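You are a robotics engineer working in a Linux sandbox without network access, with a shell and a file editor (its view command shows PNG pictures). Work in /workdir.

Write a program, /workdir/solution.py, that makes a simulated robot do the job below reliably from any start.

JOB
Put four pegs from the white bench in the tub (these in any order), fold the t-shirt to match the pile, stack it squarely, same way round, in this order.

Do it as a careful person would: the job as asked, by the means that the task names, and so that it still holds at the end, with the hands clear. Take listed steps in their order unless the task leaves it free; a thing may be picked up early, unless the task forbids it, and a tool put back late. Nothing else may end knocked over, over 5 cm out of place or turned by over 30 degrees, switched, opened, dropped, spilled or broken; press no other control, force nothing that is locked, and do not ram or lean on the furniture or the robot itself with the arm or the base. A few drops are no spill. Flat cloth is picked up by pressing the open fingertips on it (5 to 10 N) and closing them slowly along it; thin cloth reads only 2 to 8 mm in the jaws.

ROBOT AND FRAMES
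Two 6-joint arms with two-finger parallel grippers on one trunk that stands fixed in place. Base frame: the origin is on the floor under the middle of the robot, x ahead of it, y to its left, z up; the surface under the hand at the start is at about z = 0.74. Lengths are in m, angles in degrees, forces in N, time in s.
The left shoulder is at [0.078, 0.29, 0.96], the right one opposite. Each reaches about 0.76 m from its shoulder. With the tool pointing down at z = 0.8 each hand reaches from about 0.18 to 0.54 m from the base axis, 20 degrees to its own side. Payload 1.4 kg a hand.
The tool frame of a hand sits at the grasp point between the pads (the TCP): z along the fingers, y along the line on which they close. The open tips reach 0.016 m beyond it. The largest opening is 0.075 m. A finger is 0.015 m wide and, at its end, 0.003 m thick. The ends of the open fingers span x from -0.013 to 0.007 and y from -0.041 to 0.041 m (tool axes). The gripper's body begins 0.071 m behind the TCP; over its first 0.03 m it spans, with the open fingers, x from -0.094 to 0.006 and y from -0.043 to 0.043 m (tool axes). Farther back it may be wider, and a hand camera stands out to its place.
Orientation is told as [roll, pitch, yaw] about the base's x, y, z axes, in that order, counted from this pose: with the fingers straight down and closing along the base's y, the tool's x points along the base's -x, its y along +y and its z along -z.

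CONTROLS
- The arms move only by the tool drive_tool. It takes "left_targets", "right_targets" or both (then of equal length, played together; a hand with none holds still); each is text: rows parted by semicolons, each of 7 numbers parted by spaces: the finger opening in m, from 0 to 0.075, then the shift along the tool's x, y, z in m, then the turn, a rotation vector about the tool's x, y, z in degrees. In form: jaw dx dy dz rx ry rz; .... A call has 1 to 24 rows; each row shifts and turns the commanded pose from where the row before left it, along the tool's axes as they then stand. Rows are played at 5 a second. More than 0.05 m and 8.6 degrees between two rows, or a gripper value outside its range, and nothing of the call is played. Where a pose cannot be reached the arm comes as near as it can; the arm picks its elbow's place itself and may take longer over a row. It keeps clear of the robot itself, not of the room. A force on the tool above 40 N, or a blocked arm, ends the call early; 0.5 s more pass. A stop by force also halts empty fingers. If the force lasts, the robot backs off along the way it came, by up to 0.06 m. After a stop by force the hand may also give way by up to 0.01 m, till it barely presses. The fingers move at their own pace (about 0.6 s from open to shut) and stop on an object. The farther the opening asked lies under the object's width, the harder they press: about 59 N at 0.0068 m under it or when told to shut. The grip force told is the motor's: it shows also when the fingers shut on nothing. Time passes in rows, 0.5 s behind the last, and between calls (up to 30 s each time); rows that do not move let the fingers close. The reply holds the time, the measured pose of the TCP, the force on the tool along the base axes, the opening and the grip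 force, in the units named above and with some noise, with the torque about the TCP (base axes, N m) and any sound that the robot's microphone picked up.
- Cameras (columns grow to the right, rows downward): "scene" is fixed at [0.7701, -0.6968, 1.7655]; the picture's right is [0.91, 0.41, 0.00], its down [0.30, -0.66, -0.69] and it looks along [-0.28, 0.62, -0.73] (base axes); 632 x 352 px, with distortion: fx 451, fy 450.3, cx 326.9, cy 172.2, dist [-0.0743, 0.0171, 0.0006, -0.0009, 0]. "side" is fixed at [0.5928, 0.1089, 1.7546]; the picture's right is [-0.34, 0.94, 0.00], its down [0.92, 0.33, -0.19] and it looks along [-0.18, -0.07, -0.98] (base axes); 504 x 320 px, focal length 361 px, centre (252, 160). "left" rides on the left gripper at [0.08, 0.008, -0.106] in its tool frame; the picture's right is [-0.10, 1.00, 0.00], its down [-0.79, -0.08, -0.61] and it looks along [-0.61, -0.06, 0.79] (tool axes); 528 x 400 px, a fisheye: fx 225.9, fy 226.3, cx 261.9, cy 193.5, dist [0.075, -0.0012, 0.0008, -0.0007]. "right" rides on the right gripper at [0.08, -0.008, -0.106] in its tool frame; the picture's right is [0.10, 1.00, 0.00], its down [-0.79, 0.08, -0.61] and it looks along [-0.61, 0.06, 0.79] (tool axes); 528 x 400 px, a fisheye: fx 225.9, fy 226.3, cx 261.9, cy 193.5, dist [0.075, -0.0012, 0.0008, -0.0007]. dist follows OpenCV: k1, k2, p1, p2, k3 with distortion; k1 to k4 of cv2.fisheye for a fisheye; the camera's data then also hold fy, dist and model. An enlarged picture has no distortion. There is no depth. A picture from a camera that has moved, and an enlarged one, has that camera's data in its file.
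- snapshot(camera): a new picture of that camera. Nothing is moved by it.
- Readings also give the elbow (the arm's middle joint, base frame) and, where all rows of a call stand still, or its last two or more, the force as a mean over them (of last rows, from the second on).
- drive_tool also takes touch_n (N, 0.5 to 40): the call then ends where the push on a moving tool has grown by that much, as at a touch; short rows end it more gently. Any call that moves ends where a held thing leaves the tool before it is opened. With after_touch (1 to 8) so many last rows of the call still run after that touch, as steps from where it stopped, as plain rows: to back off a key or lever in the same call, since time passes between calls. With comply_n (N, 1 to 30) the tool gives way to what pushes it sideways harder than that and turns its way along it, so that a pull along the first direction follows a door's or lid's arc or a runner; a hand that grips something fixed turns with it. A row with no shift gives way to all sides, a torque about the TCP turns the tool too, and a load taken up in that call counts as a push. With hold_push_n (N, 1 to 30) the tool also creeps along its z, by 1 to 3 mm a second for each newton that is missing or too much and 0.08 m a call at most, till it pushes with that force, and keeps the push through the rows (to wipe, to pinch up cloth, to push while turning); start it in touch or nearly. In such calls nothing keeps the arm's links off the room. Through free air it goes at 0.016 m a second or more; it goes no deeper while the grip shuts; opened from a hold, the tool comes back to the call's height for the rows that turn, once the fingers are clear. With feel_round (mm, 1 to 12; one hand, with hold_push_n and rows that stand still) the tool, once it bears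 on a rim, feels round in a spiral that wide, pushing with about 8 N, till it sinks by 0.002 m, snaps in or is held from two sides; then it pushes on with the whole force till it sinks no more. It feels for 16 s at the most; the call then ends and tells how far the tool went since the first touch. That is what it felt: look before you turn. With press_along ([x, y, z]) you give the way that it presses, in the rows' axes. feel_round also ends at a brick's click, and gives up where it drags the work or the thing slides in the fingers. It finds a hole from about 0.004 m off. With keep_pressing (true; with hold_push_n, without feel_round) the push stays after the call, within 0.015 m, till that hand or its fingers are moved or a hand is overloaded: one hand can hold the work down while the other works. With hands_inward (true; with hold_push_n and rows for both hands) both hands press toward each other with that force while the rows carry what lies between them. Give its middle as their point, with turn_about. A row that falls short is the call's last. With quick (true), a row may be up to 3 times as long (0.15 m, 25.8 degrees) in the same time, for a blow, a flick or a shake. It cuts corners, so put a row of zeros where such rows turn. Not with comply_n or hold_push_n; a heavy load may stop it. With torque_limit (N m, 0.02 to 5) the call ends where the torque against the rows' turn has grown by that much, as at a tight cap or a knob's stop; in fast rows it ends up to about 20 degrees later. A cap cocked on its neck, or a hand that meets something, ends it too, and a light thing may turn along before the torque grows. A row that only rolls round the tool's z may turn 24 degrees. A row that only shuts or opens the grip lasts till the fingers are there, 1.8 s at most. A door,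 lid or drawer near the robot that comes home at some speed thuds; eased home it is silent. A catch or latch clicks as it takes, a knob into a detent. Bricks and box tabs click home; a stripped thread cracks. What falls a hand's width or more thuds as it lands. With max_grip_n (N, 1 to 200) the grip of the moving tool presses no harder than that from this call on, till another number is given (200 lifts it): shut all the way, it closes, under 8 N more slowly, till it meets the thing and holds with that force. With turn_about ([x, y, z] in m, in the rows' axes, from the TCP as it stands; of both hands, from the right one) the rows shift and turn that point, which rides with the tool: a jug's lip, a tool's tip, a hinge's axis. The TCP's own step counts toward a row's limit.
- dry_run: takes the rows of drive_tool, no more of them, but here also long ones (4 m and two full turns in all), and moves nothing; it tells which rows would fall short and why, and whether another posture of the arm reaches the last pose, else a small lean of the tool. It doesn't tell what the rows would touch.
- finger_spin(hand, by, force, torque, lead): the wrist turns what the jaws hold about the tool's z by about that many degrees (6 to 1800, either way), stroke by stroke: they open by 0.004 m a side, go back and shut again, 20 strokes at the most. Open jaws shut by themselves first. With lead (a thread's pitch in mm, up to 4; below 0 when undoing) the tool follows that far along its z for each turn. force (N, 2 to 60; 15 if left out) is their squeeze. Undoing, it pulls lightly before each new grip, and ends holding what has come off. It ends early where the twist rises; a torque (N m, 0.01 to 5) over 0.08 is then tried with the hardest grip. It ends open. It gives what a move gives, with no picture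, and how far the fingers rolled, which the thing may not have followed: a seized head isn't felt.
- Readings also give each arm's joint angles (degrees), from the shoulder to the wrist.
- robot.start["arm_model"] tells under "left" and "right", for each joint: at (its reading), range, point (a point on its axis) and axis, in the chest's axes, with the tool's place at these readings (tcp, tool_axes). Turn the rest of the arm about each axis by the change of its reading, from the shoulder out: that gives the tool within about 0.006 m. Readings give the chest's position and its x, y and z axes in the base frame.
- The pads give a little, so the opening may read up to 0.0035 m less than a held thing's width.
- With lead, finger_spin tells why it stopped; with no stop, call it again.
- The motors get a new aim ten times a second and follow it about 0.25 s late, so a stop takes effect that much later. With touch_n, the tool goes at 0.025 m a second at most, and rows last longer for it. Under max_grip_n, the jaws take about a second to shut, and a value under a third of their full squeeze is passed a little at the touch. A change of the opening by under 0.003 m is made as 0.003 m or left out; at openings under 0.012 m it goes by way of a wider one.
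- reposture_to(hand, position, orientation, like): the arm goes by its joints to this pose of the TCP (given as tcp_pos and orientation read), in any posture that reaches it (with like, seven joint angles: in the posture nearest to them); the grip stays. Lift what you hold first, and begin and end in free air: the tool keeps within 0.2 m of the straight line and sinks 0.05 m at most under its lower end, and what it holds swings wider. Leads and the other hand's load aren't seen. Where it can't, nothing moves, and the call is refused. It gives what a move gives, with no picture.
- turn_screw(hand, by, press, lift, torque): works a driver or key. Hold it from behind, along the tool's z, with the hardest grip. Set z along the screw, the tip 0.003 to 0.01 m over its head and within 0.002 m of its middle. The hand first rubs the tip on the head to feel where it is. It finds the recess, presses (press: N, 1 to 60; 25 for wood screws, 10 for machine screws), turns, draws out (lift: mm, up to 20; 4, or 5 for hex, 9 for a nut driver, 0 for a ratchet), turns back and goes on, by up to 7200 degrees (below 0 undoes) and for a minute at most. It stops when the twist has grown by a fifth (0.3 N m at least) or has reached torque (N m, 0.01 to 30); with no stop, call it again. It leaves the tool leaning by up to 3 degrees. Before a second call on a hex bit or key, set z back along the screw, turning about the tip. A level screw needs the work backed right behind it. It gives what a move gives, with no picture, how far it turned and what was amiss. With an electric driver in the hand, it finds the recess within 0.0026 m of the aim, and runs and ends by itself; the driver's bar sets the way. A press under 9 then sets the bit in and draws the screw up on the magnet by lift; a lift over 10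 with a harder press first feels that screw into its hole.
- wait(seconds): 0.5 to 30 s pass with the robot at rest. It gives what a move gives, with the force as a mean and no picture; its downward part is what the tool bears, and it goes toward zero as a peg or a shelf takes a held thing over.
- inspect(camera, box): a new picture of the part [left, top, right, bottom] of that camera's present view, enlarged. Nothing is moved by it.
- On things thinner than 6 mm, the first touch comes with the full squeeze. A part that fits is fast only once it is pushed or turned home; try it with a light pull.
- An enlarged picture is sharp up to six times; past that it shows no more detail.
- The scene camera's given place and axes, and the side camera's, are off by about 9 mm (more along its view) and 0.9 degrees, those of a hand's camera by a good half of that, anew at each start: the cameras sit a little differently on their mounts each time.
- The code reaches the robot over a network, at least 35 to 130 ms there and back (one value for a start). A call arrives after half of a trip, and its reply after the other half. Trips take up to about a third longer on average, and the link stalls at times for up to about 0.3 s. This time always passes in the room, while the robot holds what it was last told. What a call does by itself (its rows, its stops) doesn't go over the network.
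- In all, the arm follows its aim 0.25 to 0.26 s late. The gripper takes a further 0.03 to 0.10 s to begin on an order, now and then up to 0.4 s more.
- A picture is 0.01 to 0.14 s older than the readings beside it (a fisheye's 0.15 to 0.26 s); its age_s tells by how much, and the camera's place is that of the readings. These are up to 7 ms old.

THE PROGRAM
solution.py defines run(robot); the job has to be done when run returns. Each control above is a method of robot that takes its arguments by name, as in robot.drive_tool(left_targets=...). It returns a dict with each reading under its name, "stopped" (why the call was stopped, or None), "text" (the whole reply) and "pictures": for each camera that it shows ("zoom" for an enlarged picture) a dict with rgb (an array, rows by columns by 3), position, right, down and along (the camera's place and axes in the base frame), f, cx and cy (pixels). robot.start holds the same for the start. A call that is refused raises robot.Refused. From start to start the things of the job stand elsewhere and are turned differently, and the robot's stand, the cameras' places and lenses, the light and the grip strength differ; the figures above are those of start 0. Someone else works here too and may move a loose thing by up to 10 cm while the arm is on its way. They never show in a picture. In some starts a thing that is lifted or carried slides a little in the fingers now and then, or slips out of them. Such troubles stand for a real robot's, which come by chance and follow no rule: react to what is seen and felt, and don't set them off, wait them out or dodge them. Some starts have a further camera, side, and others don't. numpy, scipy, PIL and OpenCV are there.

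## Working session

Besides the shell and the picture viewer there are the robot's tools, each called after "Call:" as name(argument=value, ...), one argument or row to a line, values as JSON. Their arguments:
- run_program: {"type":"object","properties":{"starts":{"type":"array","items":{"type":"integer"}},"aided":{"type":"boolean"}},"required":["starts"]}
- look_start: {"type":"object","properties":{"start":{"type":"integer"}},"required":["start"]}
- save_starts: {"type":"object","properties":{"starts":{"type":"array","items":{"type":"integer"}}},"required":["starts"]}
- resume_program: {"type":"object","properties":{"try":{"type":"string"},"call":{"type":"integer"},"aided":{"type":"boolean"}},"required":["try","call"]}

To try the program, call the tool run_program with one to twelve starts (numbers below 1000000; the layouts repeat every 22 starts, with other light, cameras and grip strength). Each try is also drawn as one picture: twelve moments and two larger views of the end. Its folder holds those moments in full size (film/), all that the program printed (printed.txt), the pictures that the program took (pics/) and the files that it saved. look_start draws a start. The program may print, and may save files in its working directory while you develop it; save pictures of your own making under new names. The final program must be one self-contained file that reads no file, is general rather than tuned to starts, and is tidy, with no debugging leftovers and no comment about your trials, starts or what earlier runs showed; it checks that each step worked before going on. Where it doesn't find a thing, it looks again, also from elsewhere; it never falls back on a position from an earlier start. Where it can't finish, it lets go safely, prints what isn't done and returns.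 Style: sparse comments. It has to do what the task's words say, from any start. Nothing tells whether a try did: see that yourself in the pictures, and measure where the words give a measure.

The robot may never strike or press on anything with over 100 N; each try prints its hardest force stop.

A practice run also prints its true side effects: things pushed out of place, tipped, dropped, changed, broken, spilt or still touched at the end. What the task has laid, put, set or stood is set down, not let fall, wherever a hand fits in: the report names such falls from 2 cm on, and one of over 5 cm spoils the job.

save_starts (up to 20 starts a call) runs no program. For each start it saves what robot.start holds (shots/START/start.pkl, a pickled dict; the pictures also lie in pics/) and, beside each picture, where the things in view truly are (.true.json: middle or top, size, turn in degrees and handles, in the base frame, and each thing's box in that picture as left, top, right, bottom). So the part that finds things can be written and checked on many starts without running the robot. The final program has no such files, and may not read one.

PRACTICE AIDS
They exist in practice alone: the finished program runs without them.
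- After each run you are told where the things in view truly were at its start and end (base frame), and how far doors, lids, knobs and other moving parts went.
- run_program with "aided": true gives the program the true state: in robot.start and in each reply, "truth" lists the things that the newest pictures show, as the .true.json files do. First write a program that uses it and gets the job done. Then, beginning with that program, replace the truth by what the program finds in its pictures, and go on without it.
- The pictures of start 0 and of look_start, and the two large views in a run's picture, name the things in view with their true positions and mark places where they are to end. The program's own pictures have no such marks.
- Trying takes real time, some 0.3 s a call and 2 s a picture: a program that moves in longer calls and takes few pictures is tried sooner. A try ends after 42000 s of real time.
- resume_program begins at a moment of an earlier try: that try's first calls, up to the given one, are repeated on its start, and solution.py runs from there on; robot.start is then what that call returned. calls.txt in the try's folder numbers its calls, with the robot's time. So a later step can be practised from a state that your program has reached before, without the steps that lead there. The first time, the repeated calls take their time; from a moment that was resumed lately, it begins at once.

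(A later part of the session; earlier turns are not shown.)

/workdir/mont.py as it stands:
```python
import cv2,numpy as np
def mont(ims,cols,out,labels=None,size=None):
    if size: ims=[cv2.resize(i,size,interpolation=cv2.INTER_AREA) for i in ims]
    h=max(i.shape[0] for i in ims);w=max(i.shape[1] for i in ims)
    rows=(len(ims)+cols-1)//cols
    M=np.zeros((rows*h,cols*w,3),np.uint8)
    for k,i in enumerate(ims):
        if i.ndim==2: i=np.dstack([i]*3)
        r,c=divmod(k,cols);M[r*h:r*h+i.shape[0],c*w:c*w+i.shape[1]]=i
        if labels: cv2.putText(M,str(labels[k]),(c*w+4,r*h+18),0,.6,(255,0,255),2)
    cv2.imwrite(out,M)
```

```bash
cd /workdir && cat sim/cloth.py sim/bot.py
```

```text
import numpy as np, cv2
from scipy.spatial import Delaunay
from scipy.sparse.csgraph import dijkstra
from scipy.sparse import coo_matrix
from jit import Mod
SRC='''
def vt():
    p=P[i0];a=P[i1];ab=P[i2]-a;ac=P[i3]-a;ap=p-a
    d1=dot(ab,ap);d2=dot(ac,ap);bb=dot(ab,ab);bc=dot(ab,ac);cc=dot(ac,ac)
    den=1.0/max(bb*cc-bc*bc,1e-14);s=(cc*d1-bc*d2)*den;t=(bb*d2-bc*d1)*den
    if s<0.0 or t<0.0 or s+t>1.0:
        s1=min(max(d1/bb,0.0),1.0);t2=min(max(d2/cc,0.0),1.0);ee_=bb+cc-bc-bc;g=d2-d1-bc+bb;t3=min(max(g/ee_,0.0),1.0)
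        f1=s1*(s1*bb-d1-d1);f2=t2*(t2*cc-d2-d2);f3=bb-d1-d1+t3*(t3*ee_-g-g)
        if f1<=f2 and f1<=f3: s=s1;t=0.0
        elif f2<=f3: s=0.0;t=t2
        else: s=1.0-t3;t=t3
    d=ap-ab*s-ac*t;w0=1.0;w1=s+t-1.0;w2=-s;w3=-t;inner=1
def ee():
    a=P[i0];ab=P[i1]-a;p=P[i2];ac=P[i3]-p;ap=a-p
    bb=dot(ab,ab);cc=dot(ac,ac);bc=dot(ab,ac);d1=dot(ab,ap);d2=dot(ac,ap)
    s=min(max((bc*d2-d1*cc)/max(bb*cc-bc*bc,1e-13),0.0),1.0);t=min(max((bc*s+d2)/cc,0.0),1.0);s=min(max((bc*t-d1)/bb,0.0),1.0)
    d=ap+ab*s-ac*t;w0=1.0-s;w1=s;w2=t-1.0;w3=-t;inner=0
    if min(min(s,t),1.0-max(s,t))>0.04: inner=1
def add():
    if dot(d,d)<REACH2 and nc<MAXC:
        C[nc,0]=i0;C[nc,1]=i1;C[nc,2]=i2;C[nc,3]=i3;NEXT[nc]=0;nc+=1
def broad():
    nc=0
    for i in range(N):
        k=0;q=P[i];B0[i]=q
        for j in range(N):
            r=P[j]-q
            if not anyless(NEARV,abs(r)):
                if dot(r,r)<NEAR2 and k<400: NB[i,k]=j;k+=1
        NN[i]=k
    for i in range(NT):
        LO[i]=min(P[T[i,0]],min(P[T[i,1]],P[T[i,2]]))-REACH;HI[i]=max(P[T[i,0]],max(P[T[i,1]],P[T[i,2]]))+REACH
    for i0 in range(N):
        q=P[i0]
        for k in range(NN[i0]):
            j=NB[i0,k]
            for m in range(TS[j],TS[j+1]):
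                if anyless(q,LO[m])|anyless(HI[m],q): continue
                i1=T[m,0];i2=T[m,1];i3=T[m,2]
                if i0!=i1 and i0!=i2 and i0!=i3: vt();add()
    nvt=nc
    for i in range(NE):
        LO[i]=min(P[E[i,0]],P[E[i,1]]);HI[i]=max(P[E[i,0]],P[E[i,1]])+REACH
    for i in range(NE):
        i0=E[i,0];i1=E[i,1];lo=LO[i];hi=HI[i]
        for k in range(NN[i0]):
            j=NB[i0,k]
            if j<=i0 or j==i1: continue
            for m in range(ES[j],ES[j+1]):
                if anyless(hi,LO[m])|anyless(HI[m],lo): continue
                i2=j;i3=E[m,1]
                if i3!=i1: ee();add()
def narrow():
    na=0
    for c in range(nc):
        if NEXT[c]>tick: continue
        i0=C[c,0];i1=C[c,1];i2=C[c,2];i3=C[c,3]
        if c<nvt: vt()
        else: ee()
        l=sqrt(dot(d,d))+1e-9;r=V[i0]*w0+V[i1]*w1+V[i2]*w2+V[i3]*w3;sp=sqrt(dot(r,r))*h
        if l>TH+0.0007+sp*2.0:
            NEXT[c]=tick+int((l-TH)/(sp+0.00025));continue
        if inner==0:
            NEXT[c]=tick+min(int(0.002/(sp+0.0002)),8);continue
        w=w0*w0*W[i0]+w1*w1*W[i1]+w2*w2*W[i2]+w3*w3*W[i3]
        if w<0.25: continue
        A[na]=c;AN[na]=d/l;AW[na]=w0*EX+w1*EY+w2*EZ+w3*EW;AI[na]=1.0/w;AT[na]=min(l+0.0002,TH);na+=1
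def contacts():
    for k in range(na):
        c=A[k];i0=C[c,0];i1=C[c,1];i2=C[c,2];i3=C[c,3];w=AW[k];w0=w.x;w1=w.y;w2=w.z;w3=w.w;n=AN[k]
        d=X[i0]*w0+X[i1]*w1+X[i2]*w2+X[i3]*w3;pen=AT[k]-dot(d,n)
        if pen<=0.0: continue
        r=d-(P[i0]*w0+P[i1]*w1+P[i2]*w2+P[i3]*w3);r=r-n*dot(r,n)
        q=(n*pen-r*min(mu*pen/sqrt(dot(r,r)+1e-20),1.0))*AI[k]
        X[i0]+=q*w0*W[i0];X[i1]+=q*w1*W[i1];X[i2]+=q*w2*W[i2];X[i3]+=q*w3*W[i3]
def push():
    r=x-P[i];r=r-n*dot(r,n);x=x+n*pen-r*min(fr*pen/sqrt(dot(r,r)+1e-20),1.0)
def world():
    for i in range(N):
        if W[i]==0.0: continue
        x=X[i]
        for j in range(ncap):
            a=CAP[j,0];r=x-a
            if anyless(CAPV,abs(r)): continue
            ab=CAP[j,1];s=min(max(dot(r,ab)/dot(ab,ab),0.0),1.0);r=r-ab*s;l=sqrt(dot(r,r))+1e-9;pen=CAP[j,2].x+CAP[j,2].y*s-l
            if pen>0.0: x=x+r*(min(pen,0.0006)/l)
        for j in range(nbox):
            r=x-BOX[j,0];hi=BOX[j,3]
            if r.z>hi.z: continue
            q=dot(r,BOX[j,1])*EX+dot(r,BOX[j,2])*EY+r*EZ;g=hi-abs(q)
            if anyless(g,ZERO): continue
            fr=BOX[j,4]
            if g.z<=min(g.x,g.y): pen=g.z;n=EZ*(q.z/abs(q.z))
            elif g.x<g.y: pen=g.x;n=BOX[j,1]*(q.x/abs(q.x));fr=0.1
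            else: pen=g.y;n=BOX[j,2]*(q.y/abs(q.y));fr=0.1
            push();TOUCH[j]+=1
        X[i]=x
def edges():
    for k in range(NE):
        i0=EO[k,0];i1=EO[k,1];d=X[i1]-X[i0];l=sqrt(dot(d,d))+1e-9;g=l-EL[k];w0=W[i0];w1=W[i1]
        d=d*(max(g,g*soft)/(l*(w0+w1+alpha)));X[i0]+=d*w0;X[i1]-=d*w1
def pins():
    for k in range(npin):
        i0=PV[k,0];i1=PV[k,1];i2=PV[k,2];w=PB[k];w0=w.x;w1=w.y;w2=w.z
        q=(PC[k]-X[i0]*w0-X[i1]*w1-X[i2]*w2)/dot(w,w);X[i0]+=q*w0;X[i1]+=q*w1;X[i2]+=q*w2
def step():
    for it in range(nstep):
        for k in range(npin): PC[k]+=(PG[k]-PC[k])/float(nstep-it)
        far=0.0
        for i in range(N):
            x=X[i];P[i]=x;r=x-B0[i];far=max(far,dot(r,r))
            if W[i]==0.0: X[i]=x+(G[i]-x)/float(nstep-it)
            else:
                v=V[i];n=NRM[i];s=dot(v,n);v=(v-n*(s*abs(s)*drag*h)-EZ*9.81*h)*(1.0-damp*h);X[i]=x+v*h*min(2.0/sqrt(dot(v,v)+1e-9),1.0)
        if (tick&1)==0:
            if tick>=fresh+60 or (far>MOVE2 and tick>=fresh+10): broad();fresh=tick
            narrow()
        for k in range(NH):
            i0=H[k,0];i1=H[k,1];i2=H[k,2];i3=H[k,3];w=HK[k];w0=w.x;w1=w.y;w2=w.z;w3=w.w;x=X[i0]
            q=((X[i1]-x)*w1+(X[i2]-x)*w2+(X[i3]-x)*w3)*bend+(V[i0]*w0+V[i1]*w1+V[i2]*w2+V[i3]*w3)*visc
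            X[i0]-=q*w0*W[i0];X[i1]-=q*w1*W[i1];X[i2]-=q*w2*W[i2];X[i3]-=q*w3*W[i3]
        pins();edges();pins();edges();pins();world();contacts();world();contacts();world()
        for i in range(N): V[i]=(X[i]-P[i])/h
        tick+=1
def raster():
    for m in range(nrt):
        i0=RT[m,0];i1=RT[m,1];i2=RT[m,2];a=RP[i0];ab=RP[i1]-a;ac=RP[i2]-a;lo=min(a,min(RP[i1],RP[i2]));hi=max(a,max(RP[i1],RP[i2]))
        den=ab.x*ac.y-ab.y*ac.x
        if lo.x<-5000.0 or abs(den)<1e-6: continue
        for j in range(max(int(lo.y)+1,0),min(int(hi.y)+1,rh)):
            for i in range(max(int(lo.x)+1,0),min(int(hi.x)+1,rw)):
                d1=float(i)-a.x;d2=float(j)-a.y;s=(d1*ac.y-d2*ac.x)/den;t=(d2*ab.x-d1*ab.y)/den
                if min(min(s,t),1.0-s-t)<-0.0001: continue
                l=a.z+ab.z*s+ac.z*t;k=j*rw+i
                if l<ZB[k]: ZB[k]=l;ID[k]=m;AB[k]=RA[i0]*(1.0-s-t)+RA[i1]*s+RA[i2]*t
'''
def mesh(sp=.025):
    half=[(0,.46,0),(.177,.46,1),(.175,.197,1),(.211,.208,0),(.269,.116,1),(.151,.041,1),(.055,0,0),(.03,.016,0),(0,.02,0)]
    B=[]
    for k,(a,b) in enumerate(zip(half,half[1:])):
        n=max(1,round(np.hypot(a[0]-b[0],a[1]-b[1])/sp))
        for i in range(n): B.append((a[0]+(b[0]-a[0])*i/n,a[1]+(b[1]-a[1])*i/n,a[2] or(i==0 and k>0 and half[k-1][2])))
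    B=np.array(B+[half[-1]]+[(-u,d,s) for u,d,s in B[:0:-1]],float);poly=B[:,:2].astype(np.float32)
    I=[((i+j%2/2)*sp,.46-j*sp*.866) for j in range(30) for i in range(-15,15)];I=[p for p in I if cv2.pointPolygonTest(poly,p,True)>.48*sp]
    U=np.vstack([B[:,:2],I]);T=Delaunay(U).simplices;cr=lambda a,b:a[...,0]*b[...,1]-a[...,1]*b[...,0]
    T=np.array([t for t in T if cv2.pointPolygonTest(poly,tuple(U[t].mean(0)),True)>.0012])
    seam=np.r_[B[:,2]>0,np.zeros(len(I),bool)];twin=np.arange(len(U));twin[~seam]=len(U)+np.arange((~seam).sum())
    face=np.r_[np.where(seam,0,1),-np.ones((~seam).sum())];TB=twin[T][:,::-1];TB=TB[(TB>=len(U)).any(1)]
    return np.vstack([U,U[~seam]]),np.vstack([T,TB]),face,np.r_[np.ones(len(T),bool),np.zeros(len(TB),bool)]
class Cloth:
    def __init__(s,c=.016,mu=.5,soft=.01,sp=.025):
        s.U,T,s.face,front=mesh(sp);U=s.U;N=s.N=len(U)
        T=np.array([np.roll(t,-t.argmin()) for t in T]);o=np.argsort(T[:,0],kind='stable');T=s.T=T[o];s.front=front[o]
        ed={}
        for t,f in zip(T,s.front):
            for k in range(3): ed.setdefault(tuple(sorted((t[k],t[k-1]))),[]).append((t[k-2],f))
        E=s.E=np.array(sorted(ed));H=[];K=[]
        area=lambda a,b,c:abs(np.linalg.det([U[b]-U[a],U[c]-U[a]]))/2
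        cot=lambda a,b,c:(U[b]-U[a])@(U[c]-U[a])/(2*area(a,b,c))
        for(a,b),o in ed.items():
            for f in(0,1):
                w=[v for v,g in o if g==f]
                if len(w)==2:
                    p,q=w;k=np.array([cot(b,a,p)+cot(b,a,q),cot(a,b,p)+cot(a,b,q),-cot(a,b,p)-cot(b,a,p),-cot(a,b,q)-cot(b,a,q)])
                    H.append((a,b,p,q));K.append(k/np.sqrt(area(a,b,p)+area(a,b,q)))
        m=s.m=Mod();f,i=np.float32,np.int32;MC=200000;A=m.array
        for k in('X','P','V','G','B0','NRM'): setattr(s,k,A(k,N,f,1))
        s.W=A('W',N,f);s.W[:]=1;A('T',T.shape,i)[:]=T;A('E',E.shape,i)[:]=E;A('NB',(N,400),i);A('NN',N,i)
        rng=np.random.default_rng(0);EO=E[rng.permutation(len(E))];A('EO',E.shape,i)[:]=EO;A('EL',len(E),f)[:]=np.linalg.norm(U[EO[:,0]]-U[EO[:,1]],axis=1)
        A('TS',N+1,i)[:]=np.searchsorted(T[:,0],np.arange(N+1));A('ES',N+1,i)[:]=np.searchsorted(E[:,0],np.arange(N+1))
        o=rng.permutation(len(H));A('H',(len(H),4),i)[:]=np.array(H)[o];A('HK',len(H),f,1)[:]=np.array(K)[o];A('LO',len(E),f,1);A('HI',len(E),f,1)
        A('C',(MC,4),i);A('NEXT',MC,i);A('A',MC,i);A('AN',MC,f,1);A('AW',MC,f,1);A('AI',MC,f);A('AT',MC,f)
        s.PV=A('PV',(64,3),i);s.PB=A('PB',64,f,1);s.PC=A('PC',64,f,1);s.PG=A('PG',64,f,1)
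        s.CAP=A('CAP',(16,3),f,1);s.BOX=A('BOX',(8,5),f,1);s.TOUCH=A('TOUCH',8,i)
        s.RT=A('RT',(20000,3),i);s.RP=A('RP',20000,f,1);s.RA=A('RA',20000,f,1);s.ZB=A('ZB',700000,f);s.ID=A('ID',700000,i);s.AB=A('AB',700000,f,1)
        s.h=h=.001;av=sum(area(*t) for t in T)/N
        m.set(npin=0,i0=0,i1=0,i2=0,i3=0,nc=0,tick=0,fresh=-99,nstep=1,ncap=0,nbox=0,h=h,mu=mu,soft=soft,alpha=.2,drag=1.5,damp=1.5,x=0.,fr=0.,nrt=0,rh=0,rw=0,bend=c**3*9.81/av*h*h,visc=2e-9)
        R=.009
        m.compile(SRC,N=N,NT=len(T),NE=len(E),NH=len(H),MAXC=MC,TH=.0025,REACH=R,REACH2=R*R,MOVE2=.004**2,NEARV=.056,NEAR2=.056**2,CAPV=.13,ZERO=0.,
                  EX=(1.,0.,0.,0.),EY=(0.,1.,0.,0.),EZ=(0.,0.,1.,0.),EW=(0.,0.,0.,1.))
        D=np.linalg.norm(U[:,None]-U,axis=2);s.geo=dijkstra(np.where((D<.06)&(s.face[:,None]*s.face>=0),D,0))
    def boxes(s,L):
        for k,(c,yaw,half,mu) in enumerate(L):
            a=np.radians(yaw);s.BOX[k,:4,:3]=[c,[np.cos(a),np.sin(a),0],[-np.sin(a),np.cos(a),0],np.array(half)+.0012];s.BOX[k,4]=mu
        s.m.set(nbox=len(L))
    def place(s,X): s.X[:,:3]=X;s.V[:]=0;s.W[:]=1;s.m.set(fresh=-99,tick=0)
    def flat(s,xy,yaw,up=1,z=.746):
        a=np.radians(yaw);ax=np.array([np.cos(a),np.sin(a)]);side=np.array([ax[1],-ax[0]])*up
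        s.place(np.c_[np.array(xy)+s.U[:,:1]*side+(.23-s.U[:,1:])*ax,z+.002*s.face*up])
    def normals(s):
        X=s.X[:,:3];n=np.cross(X[s.T[:,1]]-X[s.T[:,0]],X[s.T[:,2]]-X[s.T[:,0]])*np.where(s.front,1,-1)[:,None]
        N=np.stack([np.bincount(s.T.ravel(),np.repeat(n[:,k],3),s.N) for k in range(3)],1);return N/(np.linalg.norm(N,axis=1,keepdims=True)+1e-12)
    def run(s,n):
        s.NRM[:,:3]=s.normals();s.m.set(nstep=n);s.m.step()
    def draw(s,pix,depth,attr,T,w,h):
        n=len(pix);s.RP[:n,:2]=pix;s.RP[:n,2]=depth;s.RA[:n]=attr;s.RT[:len(T)]=T;s.ZB[:w*h]=99;s.ID[:w*h]=-1;s.m.set(nrt=len(T),rw=int(w),rh=int(h));s.m.raster()
        return s.ZB[:w*h].reshape(h,w),s.ID[:w*h].reshape(h,w),s.AB[:w*h].reshape(h,w,4)
    def picture(s,res=.003,box=(.15,.85,-.75,.4),tilt=0):
        X=s.X[:,:3].astype(float);a=np.radians(tilt);xm=(box[0]+box[1])/2;x=xm+(X[:,0]-xm)*np.cos(a)+(X[:,2]-.74-.2*np.sin(a))*np.sin(a);dep=2-X[:,2]*np.cos(a)+X[:,0]*np.sin(a)
        Z,I,A=s.draw(np.c_[(box[3]-X[:,1])/res,(box[1]-x)/res],dep,np.c_[s.U,.45+.55*abs(s.normals()@[-.3,.35,.89]),X[:,2]],s.T,int((box[3]-box[2])/res),int((box[1]-box[0])/res))
        return np.where((I>=0)[...,None],s.colour(Z,I,A,.008/res),215).astype(np.uint8)[...,::-1].copy()
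    def colour(s,Z,I,A,blur):
        tex=cv2.remap(TEX,(A[...,0]+.3)*1000,A[...,1]*1000+np.where(s.front[np.minimum(I,len(s.T)-1)],0,500).astype(np.float32),cv2.INTER_LINEAR)
        m=(I>=0).astype(np.float32);B=cv2.GaussianBlur(Z*m,(0,0),blur)/(cv2.GaussianBlur(m,(0,0),blur)+1e-6)
        return tex*(A[...,2]*np.clip(1-(Z-B)*70,.45,1))[...,None]
TEX=np.zeros((1000,600,3),np.uint8);TEX[:]=(48,120,118)
def fish(im,cx,cy,k=1.):
    for dx,dy,col in((8,-38,(215,215,200)),(-8,0,(205,170,60)),(6,37,(215,215,200))):
        x,y=cx+dx*k,cy+dy*k;cv2.ellipse(im,(int(x-11*k),int(y)),(int(57*k),int(17*k)),0,0,360,col,-1)
        cv2.fillPoly(im,[(np.array([[38,0],[68,-17],[60,0],[68,17]])*k+[x,y]).astype(np.int32)],col)
fish(TEX,300,152);cv2.ellipse(TEX,(300,0),(62,55),0,0,180,(30,85,85),3)
# stand-in robot: kinematic arms, local cloth, simple cameras
import sys,pickle,json,glob,os
sys.path[:0]=['/workdir','/workdir/sim']
for _f in('a_kin','b_cam'): exec(compile(open(f'/workdir/src/{_f}.py').read(),f'/workdir/src/{_f}.py','exec'))
from cloth import Cloth,fish
from mont import mont
PILETEX=np.zeros((250,220,3),np.uint8);PILETEX[:]=(48,120,118);fish(PILETEX,110,170,1.15);cv2.ellipse(PILETEX,(110,0),(62,55),0,0,180,(30,85,85),3)
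class Rig:
    """cloth + two floating grippers"""
    def __init__(s,near=.27,pile=((.48,-.58),0),seed=0,left=.55,byaw=0,**kw):
        s.c=Cloth(**kw);s.rng=np.random.default_rng(seed);s.near=near;s.pile=Frame(*pile);s.t=0;s.awake=1.;s.film=[];s.every=None;s.depth=None;s.tub=None
        s.bench=Frame(Frame((0,0),byaw).world([near+.42,left-.72]),byaw);s.setboxes()
        s.cmd={h:[np.array([.3,SIGN[h]*.3,1.3]),DOWNWARD.copy(),OPEN] for h in HANDS};s.p={h:list(v) for h,v in s.cmd.items()};s.f={h:s.cmd[h][0].copy() for h in HANDS}
        s.pin={h:[] for h in HANDS};s.closing={h:False for h in HANDS};s.ten=np.zeros(3);s.geo=9;s.press={h:0 for h in HANDS}
    def setboxes(s): s.c.boxes([(at(s.bench.origin,.64),s.bench.yaw,[.42,.72,.1],.5),(at(s.pile.origin,.72),s.pile.yaw,[.122,.1075,.061],.6),([0,0,.87],0,[.125,.38,.03],.3)]+([(at(s.tub.origin,.72),s.tub.yaw,[.065,.055,.07],.3)] if s.tub else []))
    def layers(s,xy):
        X=s.c.X[:,:3].astype(float);T=s.c.T;a=X[T[:,0],:2];u=X[T[:,1],:2]-a;v=X[T[:,2],:2]-a;d=xy-a;den=u[:,0]*v[:,1]-u[:,1]*v[:,0]+1e-15
        p=(d[:,0]*v[:,1]-d[:,1]*v[:,0])/den;q=(u[:,0]*d[:,1]-u[:,1]*d[:,0])/den;B=np.c_[1-p-q,p,q]
        return sorted([(B[t]@X[T[t],2],t,B[t],(u[t],v[t],den[t])) for t in np.where(B.min(1)>=0)[0]],key=lambda l:-l[0])
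    def floor(s,xy): return .781 if (abs(s.pile.local(xy))<[.122,.1075]).all() else .74
    def grab(s,h):
        pos,ax,jaw=s.p[h];tips=[pos+ax[:,2]*TIP+ax[:,1]*k*jaw/2 for k in(-1,0,1)]
        L=[[l for l in s.layers(t[:2]) if l[0]>t[2]-.012] for t in tips];n=[len(l) for l in L]
        if max(n)==0: return
        if min(n[0],n[2])==0 and max(n[0],n[2])>0: k=0 if n[0] else 2;take=s.depth or 8
        else: k=1 if n[1] else 0;take=s.depth or s.rng.choice([2,2,3,4])
        for i,(z,t,b,(u,v,den)) in enumerate(L[k][:take]):
            d=ax[:2,0]*.006;p=(d[0]*v[1]-d[1]*v[0])/den;q=(u[0]*d[1]-u[1]*d[0])/den;db=np.array([-p-q,p,q])
            for e in((-1,1) if abs(db).max()<.45 else(0,)):
                w=b+e*db;x=w@s.c.X[s.c.T[t],:3];o=ax.T@(x-pos)-[0,(k-1)*jaw/2,0]
                s.pin[h].append(dict(v=s.c.T[t],w=w,o=o,k=k-1,i=i,end=np.array([e*.006,0,TIP-.002])+[0,(k-1)*-.003*i,-.003*(min(take,n[k])-1-i)*(k==1)]))
        if all(s.pin.values()):
            s.geo=min(max(norm(a['w']@s.c.U[a['v']]-b['w']@s.c.U[b['v']]),a['w']@s.c.geo[np.ix_(a['v'],b['v'])]@b['w']-.005) for a in s.pin['left'] for b in s.pin['right'])
    def held(s,h): return np.mean([p['w']@s.c.U[p['v']] for p in s.pin[h][:2]],0) if s.pin[h] else None
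    def tick(s):
        c=s.c;s.t+=.025;pos={}
        for h in HANDS:
            s.f[h]=s.f[h]+(s.cmd[h][0]-s.f[h])*.2;pos[h]=s.f[h].copy();ax=s.p[h][1]=s.p[h][1]@turn(turn_of(s.p[h][1].T@s.cmd[h][1])*.2)
            low=pos[h]+ax[:,2]*TIP;pen=s.floor(low)+.002-(low[2]-abs(ax[2,1])*s.p[h][2]/2-abs(ax[2,0])*.008);s.press[h]=max(pen,0)*500;pos[h][2]+=max(pen,0)
        d=pos['left']-pos['right'];T=max(norm(d)-s.geo,0)/(2/500+1/600) if all(s.pin.values()) else 0;s.ten=unit(d)*T
        for h in HANDS:
            s.p[h][0]=pos[h]-SIGN[h]*s.ten/500;j=s.p[h][2];g=s.cmd[h][2]
            if g<j-.002 and not s.closing[h] and not s.pin[h]: s.closing[h]=True;s.grab(h)
            if g>=j-1e-4: s.closing[h]=False
            if g>j+.002 and j>.012 and s.pin[h]: s.pin[h]=[];s.awake=1.5
            s.p[h][2]=j+np.clip(g-j,-.0015 if s.pin[h] else -.003,.003)
        n=0
        for h in HANDS:
            p,ax,j=s.p[h]
            for q in s.pin[h]:
                q['o']+=np.clip(q['end']-q['o'],-.0006,.0006);c.PV[n]=q['v'];c.PB[n,:3]=q['w'];c.PC[n]=q['w']@c.X[q['v']];c.PG[n,:3]=p+ax@(q['o']+[0,q['k']*j/2,0]);n+=1
        k=0
        for h in HANDS:
            p,ax,j=s.p[h]
            for a,b,r0,r1 in([[-.012,j/2,-.025],[-.04,j/2,-.07],.008,.03],[[-.012,-j/2,-.025],[-.04,-j/2,-.07],.008,.03],[[-.044,0,-.1],[-.044,0,-.17],.045,.04],[[.087,0,-.116],[0,0,-.118],.018,.01]):
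                if norm(c.X[:,:3]-p-ax@a).min()<.09: c.CAP[k,:,:3]=[p+ax@a,ax@(np.array(b)-a),[r0,r1-r0,0]];k+=1
        if n: s.awake=1.5
        if s.awake>0: s.awake-=.025;c.m.set(npin=n,ncap=k);c.run(25)
        if s.every and int(s.t/s.every)!=int((s.t-.025)/s.every) and s.awake>0: s.snap()
    def snap(s,label=None,tilt=0,res=.004):
        box=(.13,.87,-.78,.42);im=s.c.picture(res,box,tilt);P=lambda p:(int((box[3]-p[1])/res),int((box[1]-p[0])/res))
        if not tilt:
            for f,hx,hy in[(s.pile,.122,.1075),(s.bench,.42,.72)]+([(s.tub,.065,.055)] if s.tub else []):
                cv2.polylines(im,[np.array([P(f.world([a*hx,b*hy])) for a,b in((1,1),(1,-1),(-1,-1),(-1,1))])],True,(60,60,200))
            for h in HANDS:
                if s.p[h][0][2]<1.0 or s.pin[h]: cv2.circle(im,P(s.p[h][0]),3,(255,0,0) if h=='left' else(0,0,255),-1)
        s.film.append((im,label or '%.0f'%s.t))
    def show(s,out='/workdir/v/a.png',cols=6): mont([f[0] for f in s.film],cols,out,[f[1] for f in s.film])
    def move(s,goals,secs):
        a={h:list(s.cmd[h]) for h in goals};n=max(1,round(secs/.025));r={h:turn_of(a[h][1].T@g[1]) for h,g in goals.items()}
        for i in range(1,n+1):
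            for h,g in goals.items(): s.cmd[h]=[a[h][0]+(g[0]-a[h][0])*i/n,a[h][1]@turn(r[h]*i/n),g[2] if len(g)>2 else a[h][2]]
            s.tick()
    def point(s,u,d):
        c=s.c;D=norm(c.U-[u,d]);k=np.argsort(D)[:6];A=np.c_[c.U[k]-[u,d],np.ones(6)];return np.linalg.lstsq(A,c.X[k,:3].astype(float),rcond=None)[0][2]
    def score(s,frame=None):
        L=(frame or s.pile).local(s.c.X[:,:2]);lo,hi=L.min(0),L.max(0);neck=s.point(0,.03);top=s.layers(s.point(0,.07)[:2])
        m=np.zeros((400,400),np.uint8)
        for t in s.c.T: cv2.fillConvexPoly(m,(L[t]*500+200).round().astype(np.int32),1)
        (cx,cy),(a,b),ang=cv2.minAreaRect(L.astype(np.float32));sw=abs(wrap(ang,180))>45
        return dict(edges=(np.r_[hi,-lo]-[.122,.1075]*2).round(3).tolist(),size=np.round([b,a] if sw else[a,b],3).tolist(),yaw=round(wrap(ang,90)),fill=round(float(m.sum()*4e-6/((a+.002)*(b+.002))),2),neck=(frame or s.pile).local(neck).round(3).tolist(),
                    up=bool(top and s.c.front[top[0][1]] and s.c.U[s.c.T[top[0][1]],1].mean()<.12),z=np.percentile(s.c.X[:,2],[0,100]).round(3).tolist())
class Bot(Rig):
    class Refused(Exception): pass
    def __init__(s,sid,err=.003,noside=False,**kw):
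        Rig.__init__(s,**kw);S=pickle.load(open(f'/workdir/shots/{sid}/start.pkl','rb'));s.S=S;s.issues=[]
        s.arm={h:Arm(h,S['arm_model'][h],np.array(S['chest position'])) for h in HANDS};s.cam={k:dict(v) for k,v in S['pictures'].items() if not(noside and k=='side')};s.mount={}
        for h in HANDS:
            p,a=s.arm[h].tcp0,s.arm[h].axes0;s.cmd[h]=[p,a,OPEN];s.p[h]=[p,a,OPEN];s.f[h]=p;v=View(s.cam[h],h);s.mount[h]=(a.T@(v.pos-p),a.T@v.axes)
        s.off={k:s.rng.normal(0,err,3) for k in s.cam};s.start=dict(S,pictures=s.cam)
    def reply(s,text='',stopped=None,pictures={}):
        o={'time_s':s.t,'text':text,'stopped':stopped,'pictures':pictures,'chest position':s.S['chest position']}
        for h in HANDS:
            p,a,j=s.p[h];q=s.arm[h].solve(p,a)[0];n=len({x['i'] for x in s.pin[h]})
            o.update({h+'_tcp_pos':p.tolist(),h+'_orientation':Rotation.from_matrix(a@DOWNWARD).as_euler('xyz',degrees=True).tolist(),h+'_gripper_width':max(j,.0021*n),h+'_grasp_force':59*(j<.002),
                      h+'_contact_force':(-SIGN[h]*s.ten+UP*s.press[h]+s.rng.normal(0,1,3)).tolist(),h+'_joint angles':np.insert(q,2,0).tolist()})
        return o
    def drive_tool(s,quick=False,**k):
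        R={h:np.array([[float(x) for x in r.split()] for r in k[h+'_targets'].split(';')]) for h in HANDS if h+'_targets' in k};n=len(next(iter(R.values())));assert n<=24;text=''
        for i in range(n):
            G={}
            for h,r in R.items():
                r=r[i];m=3 if quick else 1
                if norm(r[1:4])>.05*m or norm(r[4:])>8.6*m: raise s.Refused(f'row too long {h} {i} {r}')
                p,a,j=s.cmd[h];G[h]=(p+a@r[1:4],a@turn(r[4:]),r[0])
            Q={h:s.arm[h].solve(*G.get(h,s.cmd[h])[:2]) for h in HANDS};B=[s.arm[h].balls(Q[h][0],s.p[h][2]) for h in HANDS]
            bad=[h+' limit '+str(Q[h][0].round()) for h in R if Q[h][1]<(-15 if Q[h][0][2]<22 else 0)]
            d=(norm(B[0][:,None,:3]-B[1][:,:3])-B[0][:,None,3]-B[1][:,3]).min()
            if d<-.002: bad.append('meet %.3f'%d)
            for h,b in zip(HANDS,B):
                e=(norm(np.maximum(abs(b[3:,:3]-[0,0,.87])-[.125,.38,.027],0))-b[3:,3]).min()
                if e<-.003: s.issues.append(f'{s.t:.0f} {h} platform {e:.3f}')
                if (b[:-4,2]-b[:-4,3]).min()<.738: s.issues.append(f'{s.t:.0f} {h} bench')
                if (s.bench.local(b)[:,1]+b[:,3]).max()>.75: s.issues.append(f'{s.t:.0f} {h} wall')
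            if bad: text='out of reach '+str(bad);s.issues.append(f'{s.t:.0f} row {i}/{n} {text}');break
            still=all(abs(r[i,1:]).max()<1e-6 for r in R.values());dj=max(abs(G[h][2]-s.p[h][2]) for h in G)
            s.move(G,max(.2,dj/.06) if still else .2)
            if norm(s.ten)>22: s.issues.append(f'{s.t:.0f} tension {norm(s.ten):.0f}')
        s.move({},.6);return s.reply(text)
    def wait(s,seconds): s.move({},seconds);return s.reply()
    def camera(s,name):
        d=dict(s.cam[name])
        if name in HANDS:
            p,a,_=s.p[name];d['position']=p+a@s.mount[name][0];d['right'],d['down'],d['along']=(a@s.mount[name][1]).T
        return d
    def render(s,d,name):
        v=View(d,name);v.pos=v.pos+s.off[name];w,h=v.size;key=(name,round(d['f'],1),round(d['cx'],1),w,h);C=s.__dict__.setdefault('rays',{})
        if key not in C: C[key]=cv2.resize(v.local_rays(np.dstack(np.meshgrid((np.arange(w//4)+.5)*w/(w//4)-.5,(np.arange(h//4)+.5)*h/(h//4)-.5))).astype(np.float32),(w,h))
        ray=C[key]@v.axes.T.astype(np.float32);rz=np.minimum(ray[...,2],-1e-3);im=np.zeros((h,w,3),np.float32);im[:]=(190,135,95);Z=np.full((h,w),9,np.float32)
        def slab(f,half,z,col):
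            t=(z-v.pos[2])/rz;L=f.local(v.pos[:2]+ray[...,:2]*t[...,None]).astype(np.float32);m=(abs(L[...,0])<half[0])&(abs(L[...,1])<half[1])&(t>0);Z[m]=t[m]
            im[m]=col if col is not None else cv2.remap(PILETEX,110-L[...,1]*1000,125-L[...,0]*1000,cv2.INTER_LINEAR)[m]
        slab(s.bench,(.42,.72),.739,(205,203,198))
        for z in(.745,.763): slab(s.pile,(.122,.1075),z,(28,80,78))
        slab(s.pile,(.122,.1075),.78,None)
        if s.tub:
            for z in(.75,.79): slab(s.tub,(.065,.055),z,(175,140,25))
        slab(Frame((0,0),0),(.125,.38),.9,(70,70,72))
        c=s.c;X=c.X[:,:3].astype(float);z,I,A=c.draw(v.project(X),norm(X-v.pos),np.c_[c.U,.45+.55*abs(c.normals()@[-.3,.35,.89]),X[:,2]],c.T,w,h);m=z<Z
        im[m]=c.colour(z,I,A,max(.6,.008*v.focal[0]/norm(X.mean(0)-v.pos)))[m];Z=np.minimum(Z,z)
        for hand in HANDS:
            for k,b in enumerate(s.arm[hand].balls(s.arm[hand].solve(*s.p[hand][:2])[0],s.p[hand][2])):
                r=b[:3]-v.pos;l=norm(r)
                if l>.06 and r@v.axes[:,2]>0: im[(ray@(r/l).astype(np.float32)>np.sqrt(1-min(.75*b[3]/l,.99)**2))&(Z>l-b[3])]=(215,215,215) if k in(0,1,5,6,7) else(50,50,50)
        return dict(d,rgb=np.clip(cv2.GaussianBlur(im,(0,0),.6)+s.rng.normal(0,1.5,im.shape),0,255).astype(np.uint8))
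    def snapshot(s,camera): s.move({},.1);return s.reply(pictures={camera:s.render(s.camera(camera),camera)})
    def inspect(s,camera,box):
        s.move({},.1);d=s.camera(camera);v=View(d,camera);l,t,r,b=box;R=v.local_rays(np.array([[l,t],[r,t],[l,b],[r,b]])-.5);xy=R[:,:2]/np.maximum(R[:,2:],.3);lo,hi=xy.min(0),xy.max(0)
        f=min((v.size/(hi-lo)).min(),v.focal[0]*6);c=v.size/2-(lo+hi)/2*f
        d={k:d[k] for k in('position','right','down','along','rgb')};d.update(f=f,cx=c[0],cy=c[1]);return s.reply(pictures={'zoom':s.render(d,camera)})
```

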